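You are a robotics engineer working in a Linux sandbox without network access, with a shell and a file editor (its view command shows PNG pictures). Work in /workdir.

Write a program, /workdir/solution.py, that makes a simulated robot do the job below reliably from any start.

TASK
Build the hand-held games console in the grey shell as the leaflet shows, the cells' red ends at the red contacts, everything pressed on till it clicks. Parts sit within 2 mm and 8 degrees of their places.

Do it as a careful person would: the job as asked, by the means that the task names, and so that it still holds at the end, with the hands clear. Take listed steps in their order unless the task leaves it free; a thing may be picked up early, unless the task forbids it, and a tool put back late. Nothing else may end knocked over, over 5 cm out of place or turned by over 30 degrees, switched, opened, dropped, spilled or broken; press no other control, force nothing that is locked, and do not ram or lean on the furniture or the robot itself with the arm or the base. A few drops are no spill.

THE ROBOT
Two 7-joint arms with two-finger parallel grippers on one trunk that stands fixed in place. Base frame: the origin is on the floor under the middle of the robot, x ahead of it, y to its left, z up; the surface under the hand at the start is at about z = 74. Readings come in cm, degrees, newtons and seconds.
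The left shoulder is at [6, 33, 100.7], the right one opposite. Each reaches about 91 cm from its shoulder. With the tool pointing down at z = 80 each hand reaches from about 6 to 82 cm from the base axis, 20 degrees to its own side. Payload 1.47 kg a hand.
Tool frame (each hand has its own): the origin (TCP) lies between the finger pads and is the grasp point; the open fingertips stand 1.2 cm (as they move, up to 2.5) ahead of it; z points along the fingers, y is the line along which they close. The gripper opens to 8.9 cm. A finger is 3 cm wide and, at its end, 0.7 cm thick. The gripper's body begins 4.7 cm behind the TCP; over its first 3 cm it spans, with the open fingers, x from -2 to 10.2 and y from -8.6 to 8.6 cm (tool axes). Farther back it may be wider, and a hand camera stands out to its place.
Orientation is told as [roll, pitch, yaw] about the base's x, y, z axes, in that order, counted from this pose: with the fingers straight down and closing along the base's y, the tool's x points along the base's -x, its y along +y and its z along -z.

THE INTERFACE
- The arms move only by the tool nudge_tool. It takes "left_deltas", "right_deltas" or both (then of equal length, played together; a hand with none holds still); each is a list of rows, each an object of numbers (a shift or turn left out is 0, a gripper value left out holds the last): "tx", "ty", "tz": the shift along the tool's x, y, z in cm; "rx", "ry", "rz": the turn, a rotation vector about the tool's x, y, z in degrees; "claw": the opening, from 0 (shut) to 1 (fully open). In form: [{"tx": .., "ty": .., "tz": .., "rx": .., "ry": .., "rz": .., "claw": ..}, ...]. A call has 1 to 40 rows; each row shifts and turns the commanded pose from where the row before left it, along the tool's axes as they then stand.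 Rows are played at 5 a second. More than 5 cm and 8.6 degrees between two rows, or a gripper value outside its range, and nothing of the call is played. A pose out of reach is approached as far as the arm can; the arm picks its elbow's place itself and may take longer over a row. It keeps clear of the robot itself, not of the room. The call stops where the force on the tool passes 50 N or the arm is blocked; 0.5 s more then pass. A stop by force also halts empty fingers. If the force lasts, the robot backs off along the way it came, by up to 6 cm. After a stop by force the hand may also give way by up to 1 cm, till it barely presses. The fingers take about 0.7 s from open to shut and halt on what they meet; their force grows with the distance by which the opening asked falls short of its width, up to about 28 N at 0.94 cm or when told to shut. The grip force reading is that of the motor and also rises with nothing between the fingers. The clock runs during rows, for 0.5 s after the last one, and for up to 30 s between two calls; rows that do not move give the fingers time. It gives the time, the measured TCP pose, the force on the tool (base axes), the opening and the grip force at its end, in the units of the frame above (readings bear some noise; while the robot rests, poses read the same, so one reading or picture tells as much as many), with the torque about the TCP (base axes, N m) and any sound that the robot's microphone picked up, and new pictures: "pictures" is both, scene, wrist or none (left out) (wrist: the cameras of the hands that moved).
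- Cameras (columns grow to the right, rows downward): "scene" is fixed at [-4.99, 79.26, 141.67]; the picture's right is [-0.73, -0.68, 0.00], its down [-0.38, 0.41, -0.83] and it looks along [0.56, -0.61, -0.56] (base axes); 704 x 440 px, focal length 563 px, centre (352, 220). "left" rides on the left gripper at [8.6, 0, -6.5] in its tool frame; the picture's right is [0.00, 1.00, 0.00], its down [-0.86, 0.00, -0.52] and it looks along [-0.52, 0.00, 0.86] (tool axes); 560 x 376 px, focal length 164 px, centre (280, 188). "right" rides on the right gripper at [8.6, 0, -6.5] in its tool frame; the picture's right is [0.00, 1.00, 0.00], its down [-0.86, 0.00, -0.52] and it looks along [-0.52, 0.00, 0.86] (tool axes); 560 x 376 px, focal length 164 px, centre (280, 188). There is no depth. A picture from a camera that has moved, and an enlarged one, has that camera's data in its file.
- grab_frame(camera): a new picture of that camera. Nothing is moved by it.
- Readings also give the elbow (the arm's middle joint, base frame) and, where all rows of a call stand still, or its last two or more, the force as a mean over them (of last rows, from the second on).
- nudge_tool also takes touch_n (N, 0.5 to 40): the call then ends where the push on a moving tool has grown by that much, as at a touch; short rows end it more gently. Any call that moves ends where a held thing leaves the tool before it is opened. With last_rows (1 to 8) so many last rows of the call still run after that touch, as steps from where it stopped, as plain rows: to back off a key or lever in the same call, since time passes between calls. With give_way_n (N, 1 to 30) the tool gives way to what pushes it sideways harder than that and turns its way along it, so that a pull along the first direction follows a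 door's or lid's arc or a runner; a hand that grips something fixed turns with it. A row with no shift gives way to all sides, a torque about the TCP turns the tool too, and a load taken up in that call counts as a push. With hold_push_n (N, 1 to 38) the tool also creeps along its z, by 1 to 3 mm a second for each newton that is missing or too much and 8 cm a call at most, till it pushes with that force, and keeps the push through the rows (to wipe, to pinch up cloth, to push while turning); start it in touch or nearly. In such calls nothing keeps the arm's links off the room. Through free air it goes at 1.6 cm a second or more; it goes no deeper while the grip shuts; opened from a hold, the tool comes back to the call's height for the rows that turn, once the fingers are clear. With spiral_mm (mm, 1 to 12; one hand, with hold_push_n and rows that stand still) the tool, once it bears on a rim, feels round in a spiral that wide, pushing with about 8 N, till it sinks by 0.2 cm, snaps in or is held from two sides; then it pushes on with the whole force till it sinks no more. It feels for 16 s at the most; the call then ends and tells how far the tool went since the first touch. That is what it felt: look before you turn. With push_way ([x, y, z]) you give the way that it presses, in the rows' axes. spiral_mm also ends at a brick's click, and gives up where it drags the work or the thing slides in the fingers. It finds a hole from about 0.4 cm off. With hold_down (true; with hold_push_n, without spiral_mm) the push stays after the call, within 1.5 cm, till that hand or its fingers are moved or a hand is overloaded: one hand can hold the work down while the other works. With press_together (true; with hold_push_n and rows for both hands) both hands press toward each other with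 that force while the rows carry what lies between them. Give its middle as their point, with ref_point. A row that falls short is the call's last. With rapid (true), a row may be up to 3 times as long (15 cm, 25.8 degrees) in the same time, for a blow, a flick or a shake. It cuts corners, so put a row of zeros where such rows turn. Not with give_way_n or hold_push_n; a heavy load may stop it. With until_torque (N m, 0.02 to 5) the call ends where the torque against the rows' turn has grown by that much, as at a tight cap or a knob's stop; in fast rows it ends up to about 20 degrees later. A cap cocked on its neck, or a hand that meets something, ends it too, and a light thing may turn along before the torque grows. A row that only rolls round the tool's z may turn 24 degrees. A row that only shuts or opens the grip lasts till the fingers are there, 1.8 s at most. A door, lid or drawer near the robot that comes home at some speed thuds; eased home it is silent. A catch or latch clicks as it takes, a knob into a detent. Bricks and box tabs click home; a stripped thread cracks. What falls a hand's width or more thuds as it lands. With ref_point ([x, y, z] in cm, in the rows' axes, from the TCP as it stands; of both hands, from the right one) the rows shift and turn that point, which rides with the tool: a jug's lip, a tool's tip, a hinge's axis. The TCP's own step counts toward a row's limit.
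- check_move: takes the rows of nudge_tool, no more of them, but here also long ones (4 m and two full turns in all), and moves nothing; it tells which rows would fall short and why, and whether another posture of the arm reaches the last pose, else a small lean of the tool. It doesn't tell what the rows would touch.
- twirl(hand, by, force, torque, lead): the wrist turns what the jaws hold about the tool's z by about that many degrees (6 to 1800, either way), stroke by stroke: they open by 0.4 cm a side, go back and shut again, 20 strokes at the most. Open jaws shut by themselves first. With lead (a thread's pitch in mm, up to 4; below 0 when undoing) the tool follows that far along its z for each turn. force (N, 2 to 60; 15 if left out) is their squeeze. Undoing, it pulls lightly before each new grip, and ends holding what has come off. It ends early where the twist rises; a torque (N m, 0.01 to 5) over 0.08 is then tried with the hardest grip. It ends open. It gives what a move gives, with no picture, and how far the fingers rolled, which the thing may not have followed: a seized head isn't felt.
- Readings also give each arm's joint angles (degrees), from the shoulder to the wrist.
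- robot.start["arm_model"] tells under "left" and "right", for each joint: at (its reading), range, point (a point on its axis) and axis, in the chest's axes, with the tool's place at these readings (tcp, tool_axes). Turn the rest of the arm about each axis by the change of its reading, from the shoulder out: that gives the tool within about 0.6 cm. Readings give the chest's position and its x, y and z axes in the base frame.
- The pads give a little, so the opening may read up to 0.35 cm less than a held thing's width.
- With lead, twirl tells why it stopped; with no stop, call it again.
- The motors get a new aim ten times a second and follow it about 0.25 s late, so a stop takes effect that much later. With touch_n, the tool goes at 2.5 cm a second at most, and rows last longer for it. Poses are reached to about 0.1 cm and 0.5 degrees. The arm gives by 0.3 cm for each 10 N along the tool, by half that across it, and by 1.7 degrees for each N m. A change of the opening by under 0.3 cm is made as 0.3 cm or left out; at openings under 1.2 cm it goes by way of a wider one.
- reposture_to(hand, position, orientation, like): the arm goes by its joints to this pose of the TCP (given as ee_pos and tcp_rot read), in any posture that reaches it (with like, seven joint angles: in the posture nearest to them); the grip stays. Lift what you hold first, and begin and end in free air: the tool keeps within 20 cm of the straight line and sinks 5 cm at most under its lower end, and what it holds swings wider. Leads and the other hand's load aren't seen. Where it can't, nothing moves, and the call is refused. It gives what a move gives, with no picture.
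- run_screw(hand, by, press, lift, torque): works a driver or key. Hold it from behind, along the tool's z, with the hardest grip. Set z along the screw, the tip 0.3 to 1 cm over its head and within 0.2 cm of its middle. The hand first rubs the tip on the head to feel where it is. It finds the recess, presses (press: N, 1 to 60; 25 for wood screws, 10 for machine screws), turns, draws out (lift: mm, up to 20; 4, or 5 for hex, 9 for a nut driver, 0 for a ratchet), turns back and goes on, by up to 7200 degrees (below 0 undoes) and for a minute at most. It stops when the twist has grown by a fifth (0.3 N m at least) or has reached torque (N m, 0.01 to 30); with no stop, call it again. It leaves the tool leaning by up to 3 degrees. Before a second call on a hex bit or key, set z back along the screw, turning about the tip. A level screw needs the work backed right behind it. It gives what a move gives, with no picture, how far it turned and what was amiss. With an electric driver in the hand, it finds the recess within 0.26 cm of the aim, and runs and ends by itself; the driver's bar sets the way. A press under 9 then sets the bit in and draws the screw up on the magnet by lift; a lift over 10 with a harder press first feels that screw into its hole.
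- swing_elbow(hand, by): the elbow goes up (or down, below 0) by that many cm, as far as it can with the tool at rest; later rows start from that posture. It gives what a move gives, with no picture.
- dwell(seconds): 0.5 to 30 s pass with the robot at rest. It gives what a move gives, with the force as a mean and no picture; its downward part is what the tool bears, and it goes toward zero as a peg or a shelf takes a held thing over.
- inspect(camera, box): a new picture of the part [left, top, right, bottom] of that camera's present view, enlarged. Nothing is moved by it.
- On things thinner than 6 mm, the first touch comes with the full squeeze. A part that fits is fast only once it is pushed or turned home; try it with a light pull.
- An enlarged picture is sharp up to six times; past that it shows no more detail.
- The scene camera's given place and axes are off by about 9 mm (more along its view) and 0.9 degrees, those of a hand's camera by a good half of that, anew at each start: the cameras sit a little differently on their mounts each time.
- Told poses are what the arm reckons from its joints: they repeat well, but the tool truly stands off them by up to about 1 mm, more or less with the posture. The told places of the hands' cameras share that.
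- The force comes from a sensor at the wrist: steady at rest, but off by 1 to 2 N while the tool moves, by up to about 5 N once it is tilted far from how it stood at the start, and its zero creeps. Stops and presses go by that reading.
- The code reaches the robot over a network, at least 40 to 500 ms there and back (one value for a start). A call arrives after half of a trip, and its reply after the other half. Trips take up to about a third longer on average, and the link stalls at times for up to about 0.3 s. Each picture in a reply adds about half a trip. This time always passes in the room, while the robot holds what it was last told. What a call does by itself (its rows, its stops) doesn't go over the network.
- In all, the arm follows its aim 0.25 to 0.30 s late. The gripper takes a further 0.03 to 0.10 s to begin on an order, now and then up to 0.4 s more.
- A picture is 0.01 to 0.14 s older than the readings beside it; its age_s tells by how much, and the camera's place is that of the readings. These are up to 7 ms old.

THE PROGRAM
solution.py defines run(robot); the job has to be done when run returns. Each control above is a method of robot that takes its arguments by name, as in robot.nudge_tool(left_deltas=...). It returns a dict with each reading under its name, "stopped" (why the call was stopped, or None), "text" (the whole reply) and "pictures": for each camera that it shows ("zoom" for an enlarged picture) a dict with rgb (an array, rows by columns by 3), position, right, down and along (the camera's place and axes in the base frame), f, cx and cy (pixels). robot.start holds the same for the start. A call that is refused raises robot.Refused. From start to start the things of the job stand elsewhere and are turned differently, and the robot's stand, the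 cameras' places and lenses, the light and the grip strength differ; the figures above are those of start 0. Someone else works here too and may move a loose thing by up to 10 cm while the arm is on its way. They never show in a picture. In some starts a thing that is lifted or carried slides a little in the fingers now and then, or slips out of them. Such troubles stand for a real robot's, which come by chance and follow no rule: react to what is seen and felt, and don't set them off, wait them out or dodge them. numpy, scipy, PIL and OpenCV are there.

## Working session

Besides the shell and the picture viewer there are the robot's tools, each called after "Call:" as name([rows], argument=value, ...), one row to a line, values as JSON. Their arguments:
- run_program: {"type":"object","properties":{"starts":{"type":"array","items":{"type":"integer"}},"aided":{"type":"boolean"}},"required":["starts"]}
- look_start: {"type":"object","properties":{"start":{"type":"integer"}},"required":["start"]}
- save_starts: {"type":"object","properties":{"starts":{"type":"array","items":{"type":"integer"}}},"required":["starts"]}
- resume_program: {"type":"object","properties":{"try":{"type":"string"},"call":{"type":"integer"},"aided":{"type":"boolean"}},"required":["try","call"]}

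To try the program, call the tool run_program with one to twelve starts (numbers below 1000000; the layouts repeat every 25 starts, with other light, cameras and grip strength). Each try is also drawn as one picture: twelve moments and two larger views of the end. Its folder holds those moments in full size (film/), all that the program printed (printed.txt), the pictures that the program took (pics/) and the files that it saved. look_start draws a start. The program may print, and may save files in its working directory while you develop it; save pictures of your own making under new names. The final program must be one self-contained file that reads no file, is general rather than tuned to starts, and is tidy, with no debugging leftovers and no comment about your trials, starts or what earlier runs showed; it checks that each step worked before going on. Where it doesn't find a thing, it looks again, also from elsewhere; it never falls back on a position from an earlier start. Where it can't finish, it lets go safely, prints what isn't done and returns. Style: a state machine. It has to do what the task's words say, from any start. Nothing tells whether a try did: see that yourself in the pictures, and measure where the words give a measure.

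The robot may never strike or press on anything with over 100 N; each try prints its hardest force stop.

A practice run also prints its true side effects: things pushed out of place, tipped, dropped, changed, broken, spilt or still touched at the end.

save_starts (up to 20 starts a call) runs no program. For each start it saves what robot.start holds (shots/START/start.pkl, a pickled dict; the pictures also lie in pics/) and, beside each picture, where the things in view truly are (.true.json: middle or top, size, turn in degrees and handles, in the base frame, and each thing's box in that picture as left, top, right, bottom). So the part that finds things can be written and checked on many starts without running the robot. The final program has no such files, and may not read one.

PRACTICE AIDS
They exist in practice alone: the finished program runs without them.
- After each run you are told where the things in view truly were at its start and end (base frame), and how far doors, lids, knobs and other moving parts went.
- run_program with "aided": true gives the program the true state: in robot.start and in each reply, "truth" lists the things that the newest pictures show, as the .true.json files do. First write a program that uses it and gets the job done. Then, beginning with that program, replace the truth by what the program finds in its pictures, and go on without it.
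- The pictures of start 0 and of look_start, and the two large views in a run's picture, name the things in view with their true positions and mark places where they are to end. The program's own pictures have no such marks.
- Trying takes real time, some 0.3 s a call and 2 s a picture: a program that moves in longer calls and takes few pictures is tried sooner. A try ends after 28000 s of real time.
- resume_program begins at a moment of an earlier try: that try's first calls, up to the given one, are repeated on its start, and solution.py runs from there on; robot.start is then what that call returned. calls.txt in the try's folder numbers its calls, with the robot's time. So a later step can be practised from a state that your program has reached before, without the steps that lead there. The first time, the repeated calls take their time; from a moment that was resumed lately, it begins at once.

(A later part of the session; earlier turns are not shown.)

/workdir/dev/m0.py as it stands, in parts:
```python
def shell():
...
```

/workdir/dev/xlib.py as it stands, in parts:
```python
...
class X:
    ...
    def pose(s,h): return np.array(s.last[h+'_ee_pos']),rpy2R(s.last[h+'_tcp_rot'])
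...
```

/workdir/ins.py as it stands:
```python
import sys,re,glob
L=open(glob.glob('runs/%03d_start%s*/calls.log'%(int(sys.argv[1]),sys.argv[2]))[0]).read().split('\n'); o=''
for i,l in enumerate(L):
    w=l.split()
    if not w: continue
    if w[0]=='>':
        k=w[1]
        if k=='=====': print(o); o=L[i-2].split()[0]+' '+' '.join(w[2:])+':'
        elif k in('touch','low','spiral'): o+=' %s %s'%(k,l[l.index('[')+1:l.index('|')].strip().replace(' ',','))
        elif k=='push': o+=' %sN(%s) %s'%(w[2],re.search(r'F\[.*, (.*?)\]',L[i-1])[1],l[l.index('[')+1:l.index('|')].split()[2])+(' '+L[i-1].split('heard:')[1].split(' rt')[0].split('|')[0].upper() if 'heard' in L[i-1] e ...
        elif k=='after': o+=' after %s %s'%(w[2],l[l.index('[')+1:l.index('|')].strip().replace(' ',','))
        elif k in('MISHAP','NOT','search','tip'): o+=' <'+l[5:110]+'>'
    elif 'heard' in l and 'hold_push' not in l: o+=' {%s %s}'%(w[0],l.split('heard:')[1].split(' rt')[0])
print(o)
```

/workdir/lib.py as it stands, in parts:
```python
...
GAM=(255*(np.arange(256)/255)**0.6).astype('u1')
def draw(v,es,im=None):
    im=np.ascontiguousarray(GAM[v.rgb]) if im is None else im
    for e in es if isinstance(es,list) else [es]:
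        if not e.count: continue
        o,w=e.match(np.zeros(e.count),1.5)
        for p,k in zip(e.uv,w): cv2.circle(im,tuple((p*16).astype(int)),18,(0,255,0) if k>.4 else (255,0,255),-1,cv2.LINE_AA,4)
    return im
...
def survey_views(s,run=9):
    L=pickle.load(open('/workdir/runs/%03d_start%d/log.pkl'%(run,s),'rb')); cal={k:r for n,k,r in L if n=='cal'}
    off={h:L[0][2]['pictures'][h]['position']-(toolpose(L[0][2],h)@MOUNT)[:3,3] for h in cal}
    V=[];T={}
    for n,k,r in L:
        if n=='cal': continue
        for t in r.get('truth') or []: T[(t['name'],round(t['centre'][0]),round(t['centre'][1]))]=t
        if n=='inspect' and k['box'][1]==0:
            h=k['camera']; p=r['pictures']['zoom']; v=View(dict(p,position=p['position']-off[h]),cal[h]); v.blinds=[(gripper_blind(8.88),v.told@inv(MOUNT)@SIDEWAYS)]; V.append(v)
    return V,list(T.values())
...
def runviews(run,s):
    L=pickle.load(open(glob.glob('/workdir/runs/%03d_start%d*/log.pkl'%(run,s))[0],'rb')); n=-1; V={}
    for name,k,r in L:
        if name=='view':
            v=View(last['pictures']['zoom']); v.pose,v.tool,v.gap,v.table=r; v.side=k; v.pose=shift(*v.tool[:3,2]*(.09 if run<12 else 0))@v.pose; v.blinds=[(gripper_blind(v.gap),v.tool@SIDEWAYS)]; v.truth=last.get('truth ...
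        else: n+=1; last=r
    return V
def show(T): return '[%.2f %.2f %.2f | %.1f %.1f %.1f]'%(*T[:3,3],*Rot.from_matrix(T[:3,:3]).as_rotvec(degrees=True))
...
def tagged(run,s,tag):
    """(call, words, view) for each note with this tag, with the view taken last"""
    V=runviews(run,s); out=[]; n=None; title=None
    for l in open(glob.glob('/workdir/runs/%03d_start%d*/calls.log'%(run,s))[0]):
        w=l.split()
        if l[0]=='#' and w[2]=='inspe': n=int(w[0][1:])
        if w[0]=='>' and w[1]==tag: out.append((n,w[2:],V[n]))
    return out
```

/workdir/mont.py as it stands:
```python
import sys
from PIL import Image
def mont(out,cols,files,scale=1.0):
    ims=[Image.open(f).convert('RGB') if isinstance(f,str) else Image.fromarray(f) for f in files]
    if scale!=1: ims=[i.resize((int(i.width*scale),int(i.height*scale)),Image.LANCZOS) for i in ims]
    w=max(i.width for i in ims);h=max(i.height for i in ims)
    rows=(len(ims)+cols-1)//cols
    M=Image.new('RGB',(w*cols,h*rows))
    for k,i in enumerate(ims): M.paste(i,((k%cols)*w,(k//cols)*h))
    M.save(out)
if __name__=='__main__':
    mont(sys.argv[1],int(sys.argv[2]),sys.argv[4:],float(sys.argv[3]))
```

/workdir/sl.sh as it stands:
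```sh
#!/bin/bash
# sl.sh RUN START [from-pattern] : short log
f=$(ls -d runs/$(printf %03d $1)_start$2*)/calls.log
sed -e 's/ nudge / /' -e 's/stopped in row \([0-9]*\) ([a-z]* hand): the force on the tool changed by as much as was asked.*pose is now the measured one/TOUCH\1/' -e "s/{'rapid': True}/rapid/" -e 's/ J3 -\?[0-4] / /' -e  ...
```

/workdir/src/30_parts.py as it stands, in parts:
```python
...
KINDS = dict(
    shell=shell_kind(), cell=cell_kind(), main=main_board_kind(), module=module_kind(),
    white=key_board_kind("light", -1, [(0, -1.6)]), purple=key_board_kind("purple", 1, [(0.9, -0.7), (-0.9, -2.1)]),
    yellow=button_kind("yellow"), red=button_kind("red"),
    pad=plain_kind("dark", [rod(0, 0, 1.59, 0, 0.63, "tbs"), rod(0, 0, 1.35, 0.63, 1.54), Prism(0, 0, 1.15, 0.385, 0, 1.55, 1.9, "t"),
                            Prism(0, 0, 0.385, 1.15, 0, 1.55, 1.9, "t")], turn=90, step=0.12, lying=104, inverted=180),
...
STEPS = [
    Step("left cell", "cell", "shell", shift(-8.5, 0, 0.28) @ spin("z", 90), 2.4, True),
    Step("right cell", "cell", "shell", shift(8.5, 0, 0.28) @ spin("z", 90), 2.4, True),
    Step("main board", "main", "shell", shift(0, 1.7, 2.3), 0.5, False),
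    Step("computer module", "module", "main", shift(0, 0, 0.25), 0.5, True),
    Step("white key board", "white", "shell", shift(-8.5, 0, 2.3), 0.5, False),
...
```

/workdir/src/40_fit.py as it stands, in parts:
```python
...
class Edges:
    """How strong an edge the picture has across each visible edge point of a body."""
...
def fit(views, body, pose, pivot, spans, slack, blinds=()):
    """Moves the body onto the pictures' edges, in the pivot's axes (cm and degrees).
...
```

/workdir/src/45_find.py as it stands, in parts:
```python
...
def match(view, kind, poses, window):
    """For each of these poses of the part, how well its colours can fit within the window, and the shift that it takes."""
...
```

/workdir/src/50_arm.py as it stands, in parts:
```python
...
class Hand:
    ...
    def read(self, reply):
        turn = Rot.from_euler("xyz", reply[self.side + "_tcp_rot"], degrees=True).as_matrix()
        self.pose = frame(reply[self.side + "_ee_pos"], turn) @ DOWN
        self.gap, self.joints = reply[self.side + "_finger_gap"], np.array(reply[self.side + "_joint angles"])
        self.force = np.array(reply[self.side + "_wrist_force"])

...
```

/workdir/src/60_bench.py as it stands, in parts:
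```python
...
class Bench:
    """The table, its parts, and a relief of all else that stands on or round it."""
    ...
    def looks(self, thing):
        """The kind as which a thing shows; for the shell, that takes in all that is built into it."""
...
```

```bash
cd /workdir && cat > tl.sh <<'E'
#!/bin/bash
# tl.sh RUN START : notes only
f=$(ls -d runs/$(printf %03d $1)_start$2)/calls.log
grep -E "^   >|heard" $f | grep -vE "> (held|shell|push|low|touch|choose|set down|after) " | sed -n '/=====/,$p' | sed -e 's/np.float64//g' -e 's/^#\([0-9]*\) .*heard:\([^|]*\) rt.*/#\1 \2/' | cut -c1-${3:-170}
E
chmod +x tl.sh; for s in 7 10; do echo "--- $s"; ./tl.sh 13 $s; done; grep -h -B1 "push 38" runs/013*/calls.log | cut -c1-200
```

```text
--- 7
   > ===== shell right
   > relocate shell [('u', 0.82, 0.63), ('u', 0.65, 0.49), ('u', 0.82, 0.63)] [0.11 0.05 -0.00 | 0.0 -0.0 0.0]
   > ===== left cell seat left 0.7
   > relocate cell [('l', 0.76, 0.85), ('l', 0.38, 0.76), ('l', 0.76, 0.85)] [0.00 -0.09 -0.00 | 0.0 -0.0 0.0]
   > TORTURE DROP left cell seat [-8.51 0.09 6.10 | -69.4 69.4 69.2]
   > DROPPED cell
   > search level cell True lying [52.28 2.43 74.00 | 0.0 0.0 0.0]
   > perched cell [52.27673696898583, 2.4286564274807545] ((0.65), 0.8)
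   > search cell False lying [52.31 2.43 75.00 | -4.9 -4.0 -100.2]
   > TRUTH teal lithium cell [34.1, 38.2, 74.9] 104.0 0 [74.0, 75.8]
   > TRUTH teal lithium cell [52.3, 2.5, 75.8] 170.0 9 [74.4, 77.2]
   > TRUTH cream cell rest [53.8, 42.0, 74.5] -90.0 0 [74.0, 75.0]
#62  snap
   > ===== right cell seat left 0.7
   > relocate cell [('l', 0.75, 0.84), ('l', 0.37, 0.76), ('l', 0.75, 0.83)] [0.10 0.14 -0.00 | -0.0 0.0 -0.1]
   > TORTURE DROP right cell any [2.68 -2.15 4.79 | -93.1 50.3 93.0]
   > DROPPED cell
   > search level cell False lying [60.07 17.59 74.00 | -0.0 -0.0 -60.4]
   > search cell False lying [60.07 17.59 74.00 | -0.0 -0.0 -60.4]
   > TRUTH teal lithium cell [59.9, 17.7, 74.9] 29.0 127 [73.6, 76.2]
   > TRUTH teal lithium cell [52.4, 2.7, 75.2] 171.0 4 [74.3, 76.2]
   > TRUTH cream cell rest [53.8, 42.0, 74.5] -90.0 0 [74.0, 75.0]
   > ===== right cell seat left 0.5
   > relocate cell [('l', 0.98, 0.91), ('l', 0.32, 0.85), ('l', 0.98, 0.91)] [-0.13 -0.09 -0.00 | -0.0 -0.0 -0.5]
#102  snap
   > ===== main board seat left 0.7
   > relocate main [('u', 0.82, 0.83), ('u', 0.59, 0.73), ('u', 0.82, 0.83)] [0.06 -0.09 -0.00 | 0.0 0.0 0.4]
   > TORTURE DROP main board any [0.11 2.45 3.56 | -0.0 -0.0 -26.0]
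   > DROPPED main
   > search level main True upright [46.03 2.78 74.00 | 0.0 0.0 0.0]
   > perched main [46.02840382106085, 2.782465908924273] ((0.59), 0.76)
   > search main False upright [43.76 1.46 76.68 | 1.7 -1.9 145.3]
   > TRUTH green main board [43.7, 1.5, 77.2] 145.0 3 [76.6, 77.7]
   > ===== main board stage right 0.3
   > relocate perched main 0.73
   > ===== main board seat right 0.4
   > relocate main [('u', 0.82, 0.78), ('u', 0.63, 0.7), ('u', 0.82, 0.78)] [0.02 0.02 -0.00 | 0.0 -0.0 -0.0]
   > UNSEATED
   > search level main True upright [44.03 2.12 76.30 | -0.0 0.0 171.1]
   > perched main [44.025884659426566, 2.1163582310865507] ((0.54), 0.74)
   > search main False upright [43.81 2.41 76.61 | 1.1 -1.1 171.0]
   > TRUTH green main board [43.9, 2.5, 76.7] 171.0 0 [76.3, 77.2]
   > ===== main board stage right 0.4
   > relocate perched main 0.77
   > ===== main board seat right 0.4
   > relocate main [('u', 0.81, 0.79), ('u', 0.62, 0.69), ('u', 0.81, 0.79)] [0.26 0.03 -0.00 | 0.0 -0.0 0.3]
   > ===== computer module seat right 1.1
   > relocate module [('u', 0.8, 0.72), ('u', 0.78, 0.67), ('u', 0.8, 0.72), ('u', 0.78, 0.67)] [0.08 0.10 0.00 | -0.0 0.0 -0.4]
   > TORTURE DROP computer module seat [-0.21 1.71 4.01 | -0.0 -0.1 -0.0]
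   > DROPPED module
   > search level module True upright [44.13 2.53 74.00 | 0.0 0.0 0.0]
   > perched module [44.13133832650707, 2.534852568892092] ((0.38), 0.59)
   > search module False upright [43.78 2.57 77.36 | 22.1 4.2 169.2]
   > TRUTH blue computer module [43.9, 2.6, 77.4] 172.0 0 [76.7, 78.0]
   > ===== computer module stage right 0.4
   > relocate perched module 0.5
   > ===== computer module seat right 0.7
   > relocate module [('u', 0.78, 0.71), ('u', 0.68, 0.65), ('u', 0.78, 0.71)] [-0.05 0.07 0.00 | -0.0 -0.0 -0.6]
#244  snap
   > ===== white key board seat left 1.1
   > relocate white [('u', 0.89, 0.79), ('u', 0.49, 0.42), ('u', 0.89, 0.79)] [0.07 0.04 0.00 | -0.0 -0.0 0.0]
   > TORTURE DROP white key board any [12.81 -2.46 4.95 | -0.1 -0.1 16.2]
   > DROPPED white
   > search level white False upright [30.35 8.13 74.00 | -0.0 -0.0 167.8]
   > search white False upright [30.35 8.13 74.00 | -0.0 -0.0 167.8]
   > TRUTH white key board [30.3, 8.1, 75.3] 168.0 0 [74.0, 76.7]
--- 10
   > ===== shell left
   > relocate shell [('u', 0.81, 0.66), ('u', 0.64, 0.5), ('u', 0.81, 0.66)] [0.00 -0.28 -0.00 | -0.0 0.0 1.1]
   > ===== left cell seat left 0.1
   > relocate cell [('l', 0.86, 0.81), ('l', 0.28, 0.74), ('l', 0.86, 0.8)] [-0.06 -0.08 0.40 | 0.0 -0.0 0.0]
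   > TORTURE DROP left cell any [-4.03 2.51 4.75 | -50.8 79.0 50.5]
   > DROPPED cell
   > search level cell True lying [47.05 13.98 74.00 | 0.0 0.0 0.0]
   > perched cell [47.046629218989686, 13.978839694352756] ((0.67), 0.8)
   > search cell False lying [47.97 11.89 76.67 | 1.0 0.6 -114.9]
   > TRUTH teal lithium cell [57.9, 56.6, 74.9] 70.0 0 [74.0, 75.8]
   > TRUTH teal lithium cell [47.9, 11.9, 77.6] 155.0 15 [76.4, 78.7]
   > TRUTH cream cell rest [58.4, 41.0, 74.5] -127.0 0 [74.0, 75.0]
   > ===== left cell stage left 0.2
   > relocate perched cell 0.75
   > ===== left cell seat left 0.5
   > relocate cell [('l', 0.75, 0.79), ('l', 0.37, 0.73), ('l', 0.75, 0.79)] [0.05 0.09 -0.00 | -0.0 0.0 0.2]
#89  snap
   > ===== right cell seat left 0.5
   > relocate cell [('l', 0.96, 0.85), ('l', 0.31, 0.77), ('l', 0.96, 0.85)] [0.07 -0.03 -0.00 | 0.0 -0.0 0.1]
   > TORTURE DROP right cell seat [8.65 -0.05 4.77 | -69.2 69.3 69.5]
   > DROPPED cell
   > search level cell True lying [35.21 14.05 74.00 | 0.0 0.0 0.0]
   > perched cell [35.212486011779006, 14.052223278860911] ((0.67), 0.83)
   > search cell False lying [35.38 14.06 75.05 | 4.0 3.2 -91.6]
   > TRUTH teal lithium cell [52.3, 14.1, 75.2] -180.0 13 [74.1, 76.3]
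   > TRUTH teal lithium cell [35.3, 14.0, 75.9] 178.0 10 [74.6, 77.1]
   > TRUTH cream cell rest [58.4, 41.0, 74.5] -127.0 0 [74.0, 75.0]
#113  snap
   > ===== main board stage left 1.6
   > relocate main [('u', 0.8, 0.77), ('u', 0.62, 0.67), ('u', 0.8, 0.77)] [-0.15 -0.16 -0.00 | 0.0 0.0 0.2]
   > GRASP FAILED 0.0 [-0.05 0.01 -0.26 | 0.1 0.0 -0.3]
   > ===== main board stage left 1.5
   > relocate main [('u', 0.13, 0.14), ('u', 0.12, 0.12)] [-0.15 0.08 0.00 | 0.0 -0.0 -0.6]
   > search level main False upright [82.05 32.69 74.00 | -0.0 -0.0 -75.7]
   > search main False upright [82.05 32.69 74.00 | -0.0 -0.0 -75.7]
   > TRUTH green main board [81.9, 32.7, 74.4] -76.0 0 [74.0, 74.9]
   > ===== main board stage left 3.2
   > relocate main [('u', 0.79, 0.78), ('u', 0.61, 0.66), ('u', 0.79, 0.78)] [-0.04 -0.10 -0.00 | 0.0 0.0 0.1]
   > GRASP FAILED 0.0 [0.01 0.09 -0.01 | -0.1 0.3 -0.1]
   > ===== main board stage left 3.2
   > relocate main [('u', 0.4, 0.25), ('u', 0.21, 0.18), ('u', 0.61, 0.41)] [0.02 1.51 -0.00 | 0.0 -0.0 -20.2]
   > search level main False upright [84.04 33.10 74.00 | -0.0 -0.0 -94.0]
   > search main False upright [84.04 33.10 74.00 | -0.0 -0.0 -94.0]
   > TRUTH green main board [83.9, 33.0, 74.4] -94.0 0 [74.0, 74.9]
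#193 t310.7 nudge {'hold_push_n': 38} r n5 [38.21, 4.47, 78.91] [0.9, 1.2, -90.2] F[-6.9, -9.4, 37.9] g3.40/28 J3 -8 J7 -44  rt4.1
   > push 38 [-0.39 0.39 -0.07 | 0.7 0.4 -0.3]
#194 t313.4 nudge {'hold_push_n': 38} r n10 [38.23, 4.5, 78.9] [0.9, 1.2, -90.2] F[-6.1, -8.6, 36.7] g3.40/28 J3 -8 J7 -44  rt6.2
   > push 38 [-0.42 0.41 -0.08 | 0.7 0.4 -0.3]
--
#183 t287.6 nudge {'hold_push_n': 38} l n5 [35.24, 3.67, 78.94] [-0.4, 0.9, 89.5] F[-5.6, 7.0, 35.4] g3.38/28 J3 3 J7 -46  rt4.8
   > push 38 [0.46 0.36 -0.18 | 0.1 -0.6 -0.1]
#184 t290.2 nudge {'hold_push_n': 38} l n10 [35.26, 3.65, 78.93] [-0.5, 0.9, 89.5] F[-5.9, 7.4, 38.5] g3.38/28 J3 3 J7 -46  rt7.1
   > push 38 [0.48 0.38 -0.19 | 0.2 -0.6 -0.1]
--
#152 t275.9 nudge {'hold_push_n': 38} r n5 [44.5, 2.76, 78.88] [-0.8, 0.8, 170.8] F[-6.6, -5.9, 36.2] g3.40/28 J3 -9 J7 48  rt4.1
   > push 38 [-0.43 -0.52 -0.15 | -0.8 0.5 0.1]
#153 t278.6 nudge {'hold_push_n': 38} r n10 [44.52, 2.78, 78.87] [-0.7, 0.8, 170.8] F[-7.3, -6.2, 38.2] g3.40/28 J3 -9 J7 48  rt6.6
   > push 38 [-0.45 -0.54 -0.16 | -0.7 0.5 0.1]
--
#191 t339.8 nudge {'hold_push_n': 38} r n5 [44.49, 2.89, 78.88] [-0.5, 0.8, 170.9] F[-7.7, -7.2, 36.5] g3.43/28 J3 -8 J7 49  rt4.2
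   > push 38 [-0.32 -0.50 -0.15 | -0.5 0.5 0.1]
#192 t342.6 nudge {'hold_push_n': 38} r n10 [44.53, 2.91, 78.88] [-0.5, 0.7, 170.9] F[-8.2, -7.4, 37.2] g3.43/28 J3 -8 J7 49  rt5.5
   > push 38 [-0.35 -0.52 -0.15 | -0.5 0.4 0.1]
```

```bash
cd /workdir && for s in 1 3; do echo "--- $s"; ./tl.sh 13 $s | grep -v "relocate [a-z]* \[" | cut -c1-150; done
```

```text
--- 1
   > ===== shell left
   > ===== left cell seat left 0.1
   > TORTURE DROP left cell any [-2.29 1.68 4.42 | -72.2 67.0 72.2]
   > DROPPED cell
   > search level cell True lying [36.61 4.62 74.00 | 0.0 0.0 0.0]
   > perched cell [36.6107526394091, 4.6245176801399985] ((0.68), 0.79)
   > search cell False lying [37.68 6.25 76.69 | -0.6 3.2 4.0]
   > TRUTH teal lithium cell [55.7, 25.7, 75.3] -108.0 0 [74.4, 76.2]
   > TRUTH teal lithium cell [37.7, 6.2, 77.6] -86.0 0 [76.6, 78.5]
   > TRUTH cream cell rest [55.0, 23.6, 74.5] -108.0 0 [74.0, 75.0]
   > ===== left cell stage left 0.4
   > relocate perched cell 0.72
   > ===== left cell seat left 0.2
#90  snap
   > ===== right cell seat left 0.7
   > TORTURE DROP right cell seat [8.65 -0.03 4.81 | -69.4 69.5 69.1]
   > DROPPED cell
   > search level cell True lying [36.01 -4.71 74.00 | 0.0 0.0 0.0]
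   > perched cell [36.00546765876286, -4.708787277078073] ((0.63), 0.79)
   > search cell False lying [35.97 -4.54 75.13 | -0.1 7.5 -0.1]
   > TRUTH teal lithium cell [36.1, 12.4, 75.2] -90.0 4 [74.2, 76.2]
   > TRUTH teal lithium cell [36.1, -4.6, 75.9] -92.0 11 [74.5, 77.3]
   > TRUTH cream cell rest [55.0, 23.7, 74.5] -108.0 0 [74.0, 75.0]
#115  snap
   > ===== main board stage left 3.3
   > ===== main board seat left 0.6
   > TORTURE DROP main board seat [-0.09 1.81 3.93 | -0.0 0.0 -0.0]
   > DROPPED main
   > search level main True upright [37.97 4.02 74.00 | 0.0 0.0 0.0]
   > perched main [37.96625234513813, 4.024871028557134] ((0.35), 0.52)
   > search main False upright [37.72 3.37 78.59 | 35.4 40.8 -81.8]
   > TRUTH green main board [37.8, 3.9, 76.7] -90.0 0 [76.3, 77.2]
   > ===== main board stage left 0.5
   > relocate perched main 0.25
   > search level main True upright [37.77 3.43 78.58 | 36.6 40.7 -81.4]
   > perched main [37.76872166761426, 3.4331591987007104] ((0.55), 0.74)
   > search main False upright [37.82 4.00 76.57 | -0.0 0.7 -90.0]
   > TRUTH green main board [37.8, 3.9, 76.7] -90.0 0 [76.3, 77.2]
   > ===== main board stage right 0.5
   > relocate perched main 0.8
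   > ===== main board seat right 0.4
   > ===== computer module seat right 1.1
   > TORTURE DROP computer module any [-5.96 -4.11 4.07 | -0.3 0.2 2.4]
   > DROPPED module
   > search level module True upright [32.67 11.95 74.00 | 0.0 0.0 0.0]
   > perched module [32.67168817656814, 11.94706907487621] ((0.31), 0.57)
   > search module False upright [27.44 10.18 74.90 | 38.5 -40.8 -81.9]
   > TRUTH blue computer module [27.5, 10.1, 74.7] -94.0 180 [74.0, 75.3]
   > ===== computer module stage right 2.1
   > relocate perched module 0.35
   > PUT ASIDE [54.00 -16.00 74.00 | 0.0 0.0 -60.0]
   > PUT ASIDE [54.00 -14.00 74.00 | 0.0 0.0 -60.0]
   > PUT ASIDE [52.00 -14.00 74.00 | -0.0 -0.0 -90.0]
   > PUT ASIDE [54.00 -14.00 74.00 | -0.0 -0.0 -90.0]
   > ===== computer module seat right 0.7
   > search level module False upright [53.37 -14.33 74.00 | -0.0 -0.0 168.5]
   > search module False upright [53.37 -14.33 74.00 | -0.0 -0.0 168.5]
   > TRUTH blue computer module [53.6, -14.1, 74.7] -102.0 180 [74.0, 75.3]
   > ===== computer module seat right 0.8
   > search level module True upright [53.37 -14.33 74.00 | -0.0 -0.0 168.5]
   > perched module [53.36696105636002, -14.327957923047915] ((0.41), 0.76)
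   > search module False upright [53.64 -14.16 74.00 | -0.0 -0.0 -101.3]
   > TRUTH blue computer module [53.6, -14.1, 74.7] -102.0 180 [74.0, 75.3]
   > ===== computer module seat right 0.6
   > search level module False upright [53.36 -14.35 74.00 | -0.0 -0.0 168.4]
   > search module False upright [53.36 -14.35 74.00 | -0.0 -0.0 168.4]
   > TRUTH blue computer module [53.6, -14.1, 74.7] -102.0 180 [74.0, 75.3]
   > ===== computer module seat right 0.8
   > search level module True upright [53.36 -14.35 74.00 | -0.0 -0.0 168.4]
   > perched module [53.36191846106009, -14.350103489089864] ((0.35), 0.6)
   > search module False upright [53.73 -14.23 74.73 | 19.8 -19.3 -101.0]
   > TRUTH blue computer module [53.6, -14.1, 74.7] -102.0 180 [74.0, 75.3]
   > ===== computer module stage right 1.4
   > relocate perched module 0.43
   > GRASP FAILED 3.56 [-0.08 -0.10 -0.05 | -0.1 0.2 -0.3]
   > ===== computer module stage right 1.8
   > relocate perched module 0.32
   > search level module False upright [53.52 -14.21 74.00 | -0.0 -0.0 165.9]
   > search module False upright [53.52 -14.21 74.00 | -0.0 -0.0 165.9]
   > TRUTH blue computer module [53.7, -14.0, 74.7] -105.0 180 [74.0, 75.3]
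   > ===== computer module seat right 2.4
   > search level module True upright [53.52 -14.21 74.00 | -0.0 -0.0 165.9]
   > perched module [53.52307171636979, -14.205806128305143] ((0.36), 0.6)
   > search module False upright [53.87 -14.10 74.69 | 19.2 -19.1 -103.5]
   > TRUTH blue computer module [53.7, -14.0, 74.7] -105.0 180 [74.0, 75.3]
   > ===== computer module stage right 1.6
   > relocate perched module 0.3
   > search level module False upright [53.52 -14.22 74.00 | -0.0 -0.0 166.0]
   > search module False upright [53.52 -14.22 74.00 | -0.0 -0.0 166.0]
   > TRUTH blue computer module [53.7, -14.0, 74.7] -105.0 180 [74.0, 75.3]
   > ===== computer module seat right 2.4
   > search level module True upright [53.52 -14.22 74.00 | -0.0 -0.0 166.0]
   > perched module [53.516293123671424, -14.217159768119393] ((0.34), 0.59)
   > search module False upright [53.96 -14.15 74.64 | 21.9 -23.5 -103.0]
   > TRUTH blue computer module [53.7, -14.0, 74.7] -105.0 180 [74.0, 75.3]
   > ===== computer module stage right 2.1
   > relocate perched module 0.32
   > search level module False upright [53.51 -14.23 74.00 | -0.0 -0.0 165.8]
   > search module False upright [53.51 -14.23 74.00 | -0.0 -0.0 165.8]
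   > TRUTH blue computer module [53.7, -14.0, 74.7] -105.0 180 [74.0, 75.3]
   > ===== computer module seat right 2.4
   > search level module True upright [53.51 -14.23 74.00 | -0.0 -0.0 165.8]
   > perched module [53.50909457864207, -14.230026107495426] ((0.41), 0.74)
   > search module False upright [53.87 -14.08 74.00 | -0.0 -0.0 -104.2]
   > TRUTH blue computer module [53.7, -14.0, 74.7] -105.0 180 [74.0, 75.3]
   > ===== computer module seat right 0.6
   > search level module False upright [53.52 -14.22 74.00 | -0.0 -0.0 166.0]
   > search module False upright [53.52 -14.22 74.00 | -0.0 -0.0 166.0]
   > TRUTH blue computer module [53.7, -14.0, 74.7] -105.0 180 [74.0, 75.3]
   > ===== computer module seat right 2.4
--- 3
   > ===== shell left
   > ===== left cell seat left 0.3
   > TORTURE DROP left cell any [-6.94 4.56 4.50 | -42.3 82.9 42.4]
   > DROPPED cell
   > search level cell False lying [38.31 11.26 74.00 | 0.0 0.0 -7.8]
   > perched cell [37.225340377603, 8.646591073404087] ((0.58), 0.79)
   > search cell False lying [38.05 11.46 75.92 | 4.2 38.6 -10.8]
   > TRUTH teal lithium cell [38.6, 11.4, 76.8] -39.0 76 [73.8, 79.7]
   > TRUTH teal lithium cell [41.6, 35.2, 74.9] -170.0 0 [74.0, 75.8]
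   > TRUTH cream cell rest [58.8, 42.0, 74.5] -90.0 0 [74.0, 75.0]
   > ===== left cell stage left 1.6
   > relocate perched cell 0.75
   > ===== left cell seat left 0.2
#90  snap
   > ===== right cell seat left 0.9
   > TORTURE DROP right cell seat [8.56 -0.12 6.09 | -69.0 69.3 69.1]
   > DROPPED cell
   > search level cell True lying [32.88 -4.50 74.00 | 0.0 0.0 0.0]
   > perched cell [32.88479382878457, -4.500154121007552] ((0.67), 0.84)
   > search cell False lying [33.07 -4.50 75.00 | 0.0 5.0 -0.1]
   > TRUTH teal lithium cell [33.2, 12.6, 75.2] -89.0 69 [74.0, 76.4]
   > TRUTH teal lithium cell [33.2, -4.4, 75.9] -90.0 4 [74.7, 77.1]
#114  snap
   > ===== main board seat left 0.4
   > TORTURE DROP main board any [-7.32 2.04 3.54 | -0.0 0.0 18.1]
   > DROPPED main
   > search level main True upright [35.26 11.23 74.00 | 0.0 0.0 0.0]
   > perched main [35.25631642228533, 11.233250818997162] ((0.6), 0.78)
   > search main False upright [35.38 11.40 76.75 | 0.5 -0.4 -71.9]
   > TRUTH green main board [35.3, 11.5, 77.2] -71.0 2 [76.6, 77.7]
   > ===== main board stage left 0.2
   > relocate perched main 0.8
   > ===== main board seat left 0.5
   > PUT ASIDE [60.00 12.00 74.00 | -0.0 -0.0 -90.0]
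   > ===== main board seat left 0.3
   > ===== computer module seat right 0.7
   > TORTURE DROP computer module any [-6.88 3.56 4.05 | -0.1 -0.0 0.1]
   > DROPPED module
   > search level module True upright [35.20 9.98 74.00 | 0.0 0.0 0.0]
   > perched module [35.19595739569644, 9.979816380760282] None
   > search module True upright [35.20 9.98 74.00 | 0.0 0.0 0.0]
   > TRUTH blue computer module [38.1, 11.1, 75.8] -90.0 74 [73.8, 77.7]
   > cell lying False [20.26 42.22 74.28 | -0.0 0.0 -0.3]
   > cell lying False [20.16 25.22 74.28 | -0.0 0.0 -0.3]
   > main upright False [21.91 33.71 76.30 | -0.0 0.0 -90.3]
   > module upright True [35.20 9.98 74.00 | 0.0 0.0 0.0]
   > white upright False [75.32 26.38 74.00 | -0.0 0.0 -158.8]
   > purple upright False [45.03 4.07 74.00 | 0.0 -0.0 -19.6]
   > yellow lying False [80.12 -0.84 74.00 | 0.0 -0.0 34.2]
   > red lying False [48.83 -15.00 74.00 | 0.0 -0.0 -5.0]
   > pad upright False [75.48 43.97 74.00 | -0.0 -0.0 41.2]
   > orange upright False [48.03 23.44 74.00 | -0.0 0.0 -162.8]
   > cream upright False [56.63 -15.90 74.00 | 0.0 0.0 -174.3]
   > screen upright False [56.83 -2.96 74.00 | 0.0 -0.0 71.6]
   > cap upright False [78.47 -16.31 74.00 | 0.0 0.0 0.0]
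   > cap upright False [84.70 41.98 74.00 | -0.0 -0.0 -0.0]
   > rest upright False [58.86 41.91 74.00 | 0.0 -0.0 89.7]
   > cell lying False [33.09 12.52 74.28 | 0.0 -0.0 -0.2]
   > cell lying False [33.03 -4.48 74.28 | 0.0 -0.0 -0.2]
   > main upright False [34.76 4.01 76.30 | 0.0 -0.0 -90.2]
   > module upright True [35.20 9.98 74.00 | 0.0 0.0 0.0]
   > white upright False [75.19 26.24 74.00 | 0.0 0.0 -159.0]
   > purple upright False [45.00 4.01 74.00 | 0.0 -0.0 -19.8]
   > yellow lying False [80.18 -0.87 74.00 | 0.0 -0.0 34.7]
   > red lying False [49.26 -14.86 74.00 | -0.0 -0.0 -3.2]
   > pad upright False [75.64 44.09 74.00 | 0.0 -0.0 39.8]
   > orange upright False [47.99 23.44 74.00 | 0.0 0.0 -163.2]
   > cream upright False [56.61 -15.97 74.00 | 0.0 -0.0 -174.1]
   > screen upright False [57.19 -2.85 74.00 | -0.0 0.0 72.1]
   > cap upright False [84.67 41.95 74.00 | -0.0 -0.0 -0.0]
   > cap upright False [78.50 -16.36 74.00 | 0.0 -0.0 0.0]
   > rest upright False [58.84 41.93 74.00 | 0.0 0.0 89.5]
   > search level module True upright [35.20 9.98 74.00 | 0.0 0.0 0.0]
   > perched module [35.19595739569644, 9.979816380760282] None
   > search module True upright [35.20 9.98 74.00 | 0.0 0.0 0.0]
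   > TRUTH blue computer module [38.1, 11.1, 75.8] -90.0 74 [73.8, 77.7]
   > cell lying False [19.91 37.12 74.28 | -0.0 0.0 -0.0]
   > cell lying False [19.91 20.12 74.28 | -0.0 0.0 -0.0]
   > main upright False [21.61 28.62 76.30 | -0.0 -0.0 -90.0]
   > module upright True [35.20 9.98 74.00 | 0.0 0.0 0.0]
   > white upright False [75.26 26.30 74.00 | 0.0 -0.0 -158.9]
   > purple upright False [45.01 4.12 74.00 | -0.0 -0.0 -19.9]
   > yellow lying False [80.15 -0.86 74.00 | 0.0 -0.0 34.0]
   > red lying False [48.81 -14.97 74.00 | -0.0 -0.0 -4.0]
   > pad upright False [75.52 44.00 74.00 | -0.0 -0.0 40.1]
   > orange upright False [47.92 23.58 74.00 | -0.0 -0.0 -163.0]
   > cream upright False [56.12 -16.04 74.00 | -0.0 -0.0 -174.9]
   > screen upright False [56.86 -2.97 74.00 | 0.0 -0.0 71.6]
   > cap upright False [84.77 42.00 74.00 | 0.0 -0.0 0.0]
   > cap upright False [77.96 -16.46 74.00 | -0.0 0.0 -0.0]
   > rest upright False [58.93 41.98 74.00 | 0.0 -0.0 89.7]
   > search level module True upright [35.20 9.98 74.00 | 0.0 0.0 0.0]
   > perched module [35.19595739569644, 9.979816380760282] None
   > search module True upright [35.20 9.98 74.00 | 0.0 0.0 0.0]
   > TRUTH blue computer module [38.1, 11.1, 75.8] -90.0 74 [73.8, 77.7]
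```

```bash
cd /workdir && ./sl.sh 13 10 | sed -n '/main board stage left 1.6/,/search level/p' | cut -c1-150 | head -12;  ./sl.sh 13 10 | sed -n '/main board stage left 3.2/,/GRASP/p' | cut -c1-150 | head -9; cat > t.py <<'E'
from lib import *
ims=[GAM[tagged(13,7,'after')[1][2].rgb], GAM[tagged(13,10,'relocate')[-4][2].rgb], GAM[tagged(13,3,'perched')[-1][2].rgb], GAM[tagged(13,1,'perched')[3][2].rgb], GAM[tagged(13,1,'relocate')[-2][2].rgb], GAM[tagged(13,7,'search')[-1][2].rgb]]
mont('v/a.png',3,ims,0.8)
E
python t.py
```

```text
   > ===== main board stage left 1.6
#116 t190.5  l n2 [35.3 14.02 83.11] [0.0 0.2 90.7] F[0.0 -0.1 -0.3] g0.00/23 J7 -57 
#117 t194.6 repos  l n0 [77.78 31.69 83.48] [5.8 0.0 -75.1] F[0.1 -0.2 -0.2] g0.00/22 J7 107 
#118 t195.8  l n3 [77.76 31.66 80.83] [6.2 0.0 -75.1] F[0.1 0.0 -0.1] g4.96/0 J7 107 
   > relocate main [(u 0.8 0.77) (u 0.62 0.67) (u 0.8 0.77)] [-0.15 -0.16 -0.00 | 0.0 0.0 0.2]
#120 t197.6  l n3 [77.5 31.76 79.4] [6.2 0.0 -75.1] F[-0.2 0.0 -0.4] g4.96/0 J7 107 
#121 t199.4 touch_n: 6 l n6 [77.51 31.73 76.84] [5.8 0.0 -74.6] F[0.3 0.4 -0.1] g4.96/0 J7 107 
#122 t200.7  l n1 [77.55 31.71 77.09] [5.9 0.0 -74.6] F[-0.5 0.0 3.7] g0.00/23 J7 107 
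   > GRASP FAILED 0.0 [-0.05 0.01 -0.26 | 0.1 0.0 -0.3]
#123 t201.9  l n1 [77.53 31.66 76.78] [5.6 -0.1 -74.6] F[0.3 0.1 -0.1] g5.00/0 J7 107 
#124 t203.4  l n4 [77.51 31.77 79.83] [5.6 -0.1 -74.6] F[-0.1 0.1 -0.6] g5.00/0 J7 107 
   > choose at 124
   > ===== main board stage left 3.2
#135 t222.3 repos  l n0 [81.52 32.83 83.15] [12.1 -0.1 -75.8] F[-0.1 0.1 -0.3] g8.88/0 J7 106 
#136 t223.6  l n3 [81.52 32.7 80.97] [12.1 -0.1 -75.8] F[0.0 0.0 -0.4] g5.00/0 J7 106 
   > relocate main [(u 0.79 0.78) (u 0.61 0.66) (u 0.79 0.78)] [-0.04 -0.10 -0.00 | 0.0 0.0 0.1]
#138 t225.3  l n3 [81.35 32.74 79.75] [11.7 -0.1 -75.3] F[0.1 0.0 -0.3] g5.00/0 J7 107 
#139 t227.3 touch_n: 6 l n7 [81.49 32.81 77.04] [12.0 0.3 -75.4] F[0.4 0.2 -0.2] g5.00/0 J7 107 
#140 t228.6  l n1 [81.49 32.8 77.08] [12.1 0.3 -75.4] F[0.2 0.2 0.4] g0.00/21 J7 107 
   > GRASP FAILED 0.0 [0.01 0.09 -0.01 | -0.1 0.3 -0.1]
   > ===== main board stage left 3.2Traceback (most recent call last):
  File "/workdir/t.py", line 2, in <module>
    ims=[GAM[tagged(13,7,'after')[1][2].rgb], GAM[tagged(13,10,'relocate')[-4][2].rgb], GAM[tagged(13,3,'perched')[-1][2].rgb], GAM[tagged(13,1,'perched')[3][2].rgb], GAM[tagged(13,1,'relocate')[-2][2].rgb], GAM[tagged(13,7,'search')[-1][2].rgb]]
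                                                                                                                                    ~~~~~~~~~~~~~~~~~~~~~~^^^
IndexError: list index out of range
```

View /workdir/v/a.png

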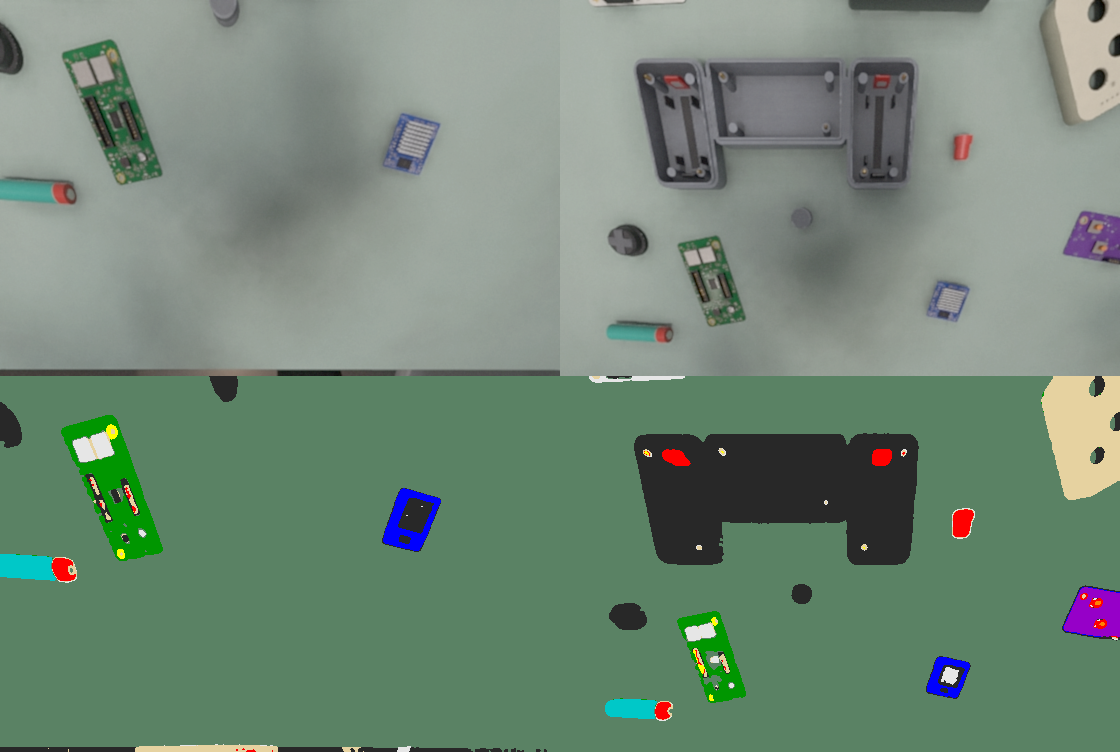

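```bash
cd /workdir && sed -i "s/tagged(13,1,'relocate')\[-2\]/tagged(13,1,'relocate')[-1]/; s/tagged(13,3,'perched')\[-1\]/tagged(13,3,'perched')[3]/; s/tagged(13,1,'perched')\[3\]/tagged(13,1,'perched')[2]/" t.py; grep -c perched runs/013_start1/calls.log; python - <<'E'
import re
s=open('/workdir/lib.py').read()
s=s.replace("'/workdir/runs/%03d_start%d*/log.pkl'","'/workdir/runs/%03d_start%d/log.pkl'").replace("'/workdir/runs/%03d_start%d*/calls.log'","'/workdir/runs/%03d_start%d/calls.log'")
open('/workdir/lib.py','w').write(s)
E
sed -i 's/_start$2\*)/_start$2)/' sl.sh; sed -i "s/start%s\*/start%s/" ins.py; python t.py
```

```text
18
```

View /workdir/v/a.png

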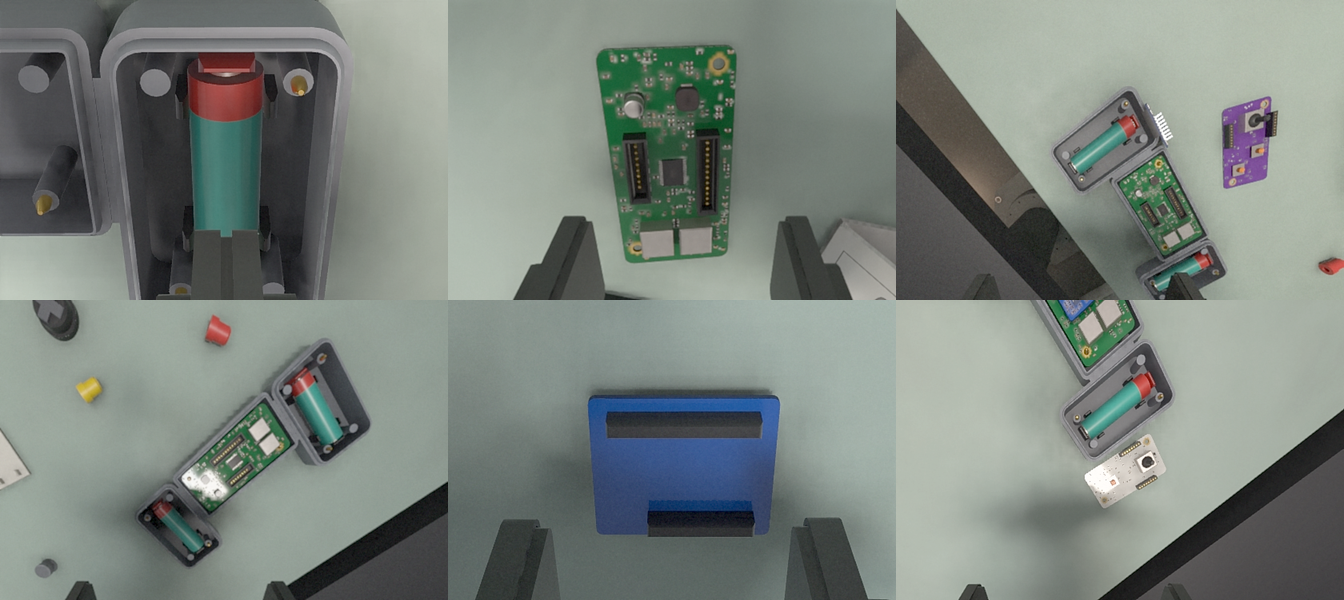

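```bash
cd /workdir && ./sl.sh 13 7 | sed -n '/^#153 /,/UNSEATED/p' | cut -c1-150; cat runs/012*/calls.log | grep "> shell [0-9]" | awk '{print $3}' | sort -n | awk '{a[NR]=$1} END {print a[1],a[2],a[3],a[5],a[10],a[int(NR/2)],a[NR],NR}'; cat > t.py <<'E'
from lib import *
ims=[GAM[tagged(13,7,'UNSEATED')[0][2].rgb]]
for s in (4,6,9,0):
    ims+=[GAM[v.rgb] for n,w,v in tagged(12,s,'after')[2:6] if float(w[0])<0.56]
mont('v/a.png',3,ims[:9],0.7)
E
python t.py
```

```text
#153 t278.6 hold_push_n: 38 r n10 [44.52 2.78 78.87] [-0.7 0.8 170.8] F[-7.3 -6.2 38.2] g3.40/28 J3 -9 J7 48 
   > push 38 [-0.45 -0.54 -0.16 | -0.7 0.5 0.1]
#154 t280.4 hold_push_n: 14 r n5 [44.42 2.69 78.88] [-0.7 0.8 170.8] F[0.9 0.4 14.2] g3.40/28 J3 -9 J7 48 
   > push 14 [-0.37 -0.43 -0.15 | -0.7 0.5 0.1]
#155 t282.2 hold_push_n: 2 r n5 [44.09 2.43 78.92] [-0.2 0.7 170.8] F[0.9 -0.2 2.4] g3.40/29 J3 -9 J7 48 
   > push 2 [-0.08 -0.10 -0.11 | -0.2 0.4 0.1]
#156 t283.4  r n1 [43.99 2.34 78.94] [0.1 0.2 170.8] F[-0.5 -1.2 4.6] g4.05/0 J3 -9 J7 48 
#157 t285.2  r n5 [43.98 2.33 82.27] [0.0 0.2 170.8] F[-0.2 -0.4 -0.1] g4.05/0 J3 -10 J7 49 
   > shell 0.4 678 [-0.29 0.22 -0.00 | 0.0 0.0 0.4]
   > after 0.69 473 [0.25 -0.31 0.00 | -0.0 -0.0 -0.3]
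   > UNSEATED
0.42 0.43 0.43 0.46 0.47 0.59 0.79 195
```

View /workdir/v/a.png

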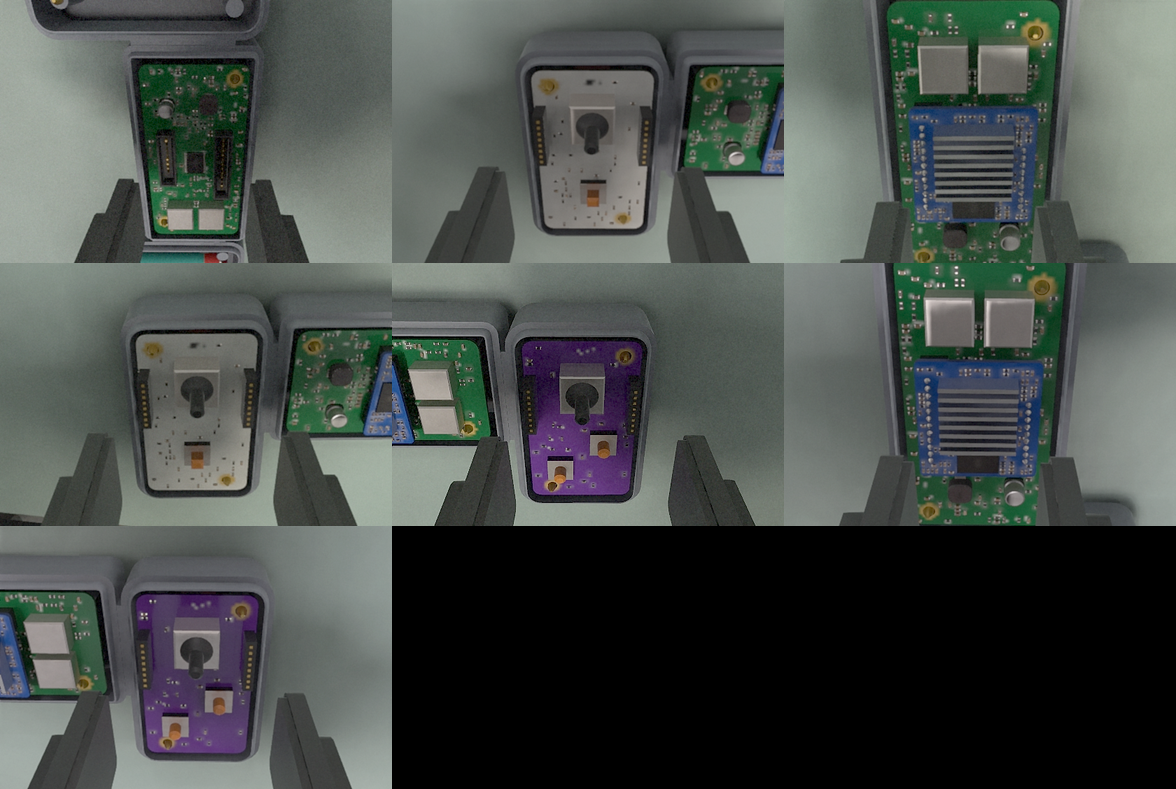

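```bash
cd /workdir && cat > t.py <<'E'
from lib import *
n,w,v=tagged(13,7,'UNSEATED')[0]
S=pickle.load(open('runs/013_start7/states.pkl','rb')); k=max(c for c in S if c<n)
b=Bench(74)
for t,x in zip(b.things,S[k]['things']): t.stance,t.base,t.fixed,t.lost,t.stances=x
body=b.looks(b.shell).body; seat=b.shell.base@STEPS[2].seat; bl=[(KINDS['main'].body,seat)]
ims=[]
for span in (0.5,0.15):
    f=fit([v],body,b.shell.base,seat,(span,span,0,0,0,5*span),(1,1,0,0,0,5),bl); print(f.score,f.count,show(inv(seat)@f.pose@inv(b.shell.base)@seat))
    ims.append(draw(v,Edges(v,body,f.pose,0.3,bl)))
f=fit([v],KINDS['main'].body,seat,seat,(.3,.3,0,0,0,2),(1,1,0,0,0,5)); print(f.score,show(inv(seat)@f.pose))
P=f.pose@inv(STEPS[2].seat); e=Edges(v,body,P,0.3,bl); print(e.match(np.zeros(e.count),1.2)[1].mean()); ims.append(draw(v,e))
f=fit([v],body,P,seat,(.1,.1,.1,0,0,1),(1,1,1,0,0,5),bl); print(f.score,show(inv(seat)@f.pose@inv(b.shell.base)@seat)); ims.append(draw(v,Edges(v,body,f.pose,0.3,bl)))
mont('v/a.png',2,ims,1.2)
E
python t.py
```

```text
0.3879260809211741 672 [-0.41 0.11 -0.00 | -0.0 -0.0 0.4]
0.4148982174016077 686 [-0.05 -0.06 -0.00 | 0.0 0.0 0.4]
0.684859439074799 [0.01 -0.21 0.00 | -0.0 -0.0 0.1]
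0.3466800473842532
0.4049237683602849 [-0.04 -0.31 -0.22 | -0.0 -0.0 -0.5]
```

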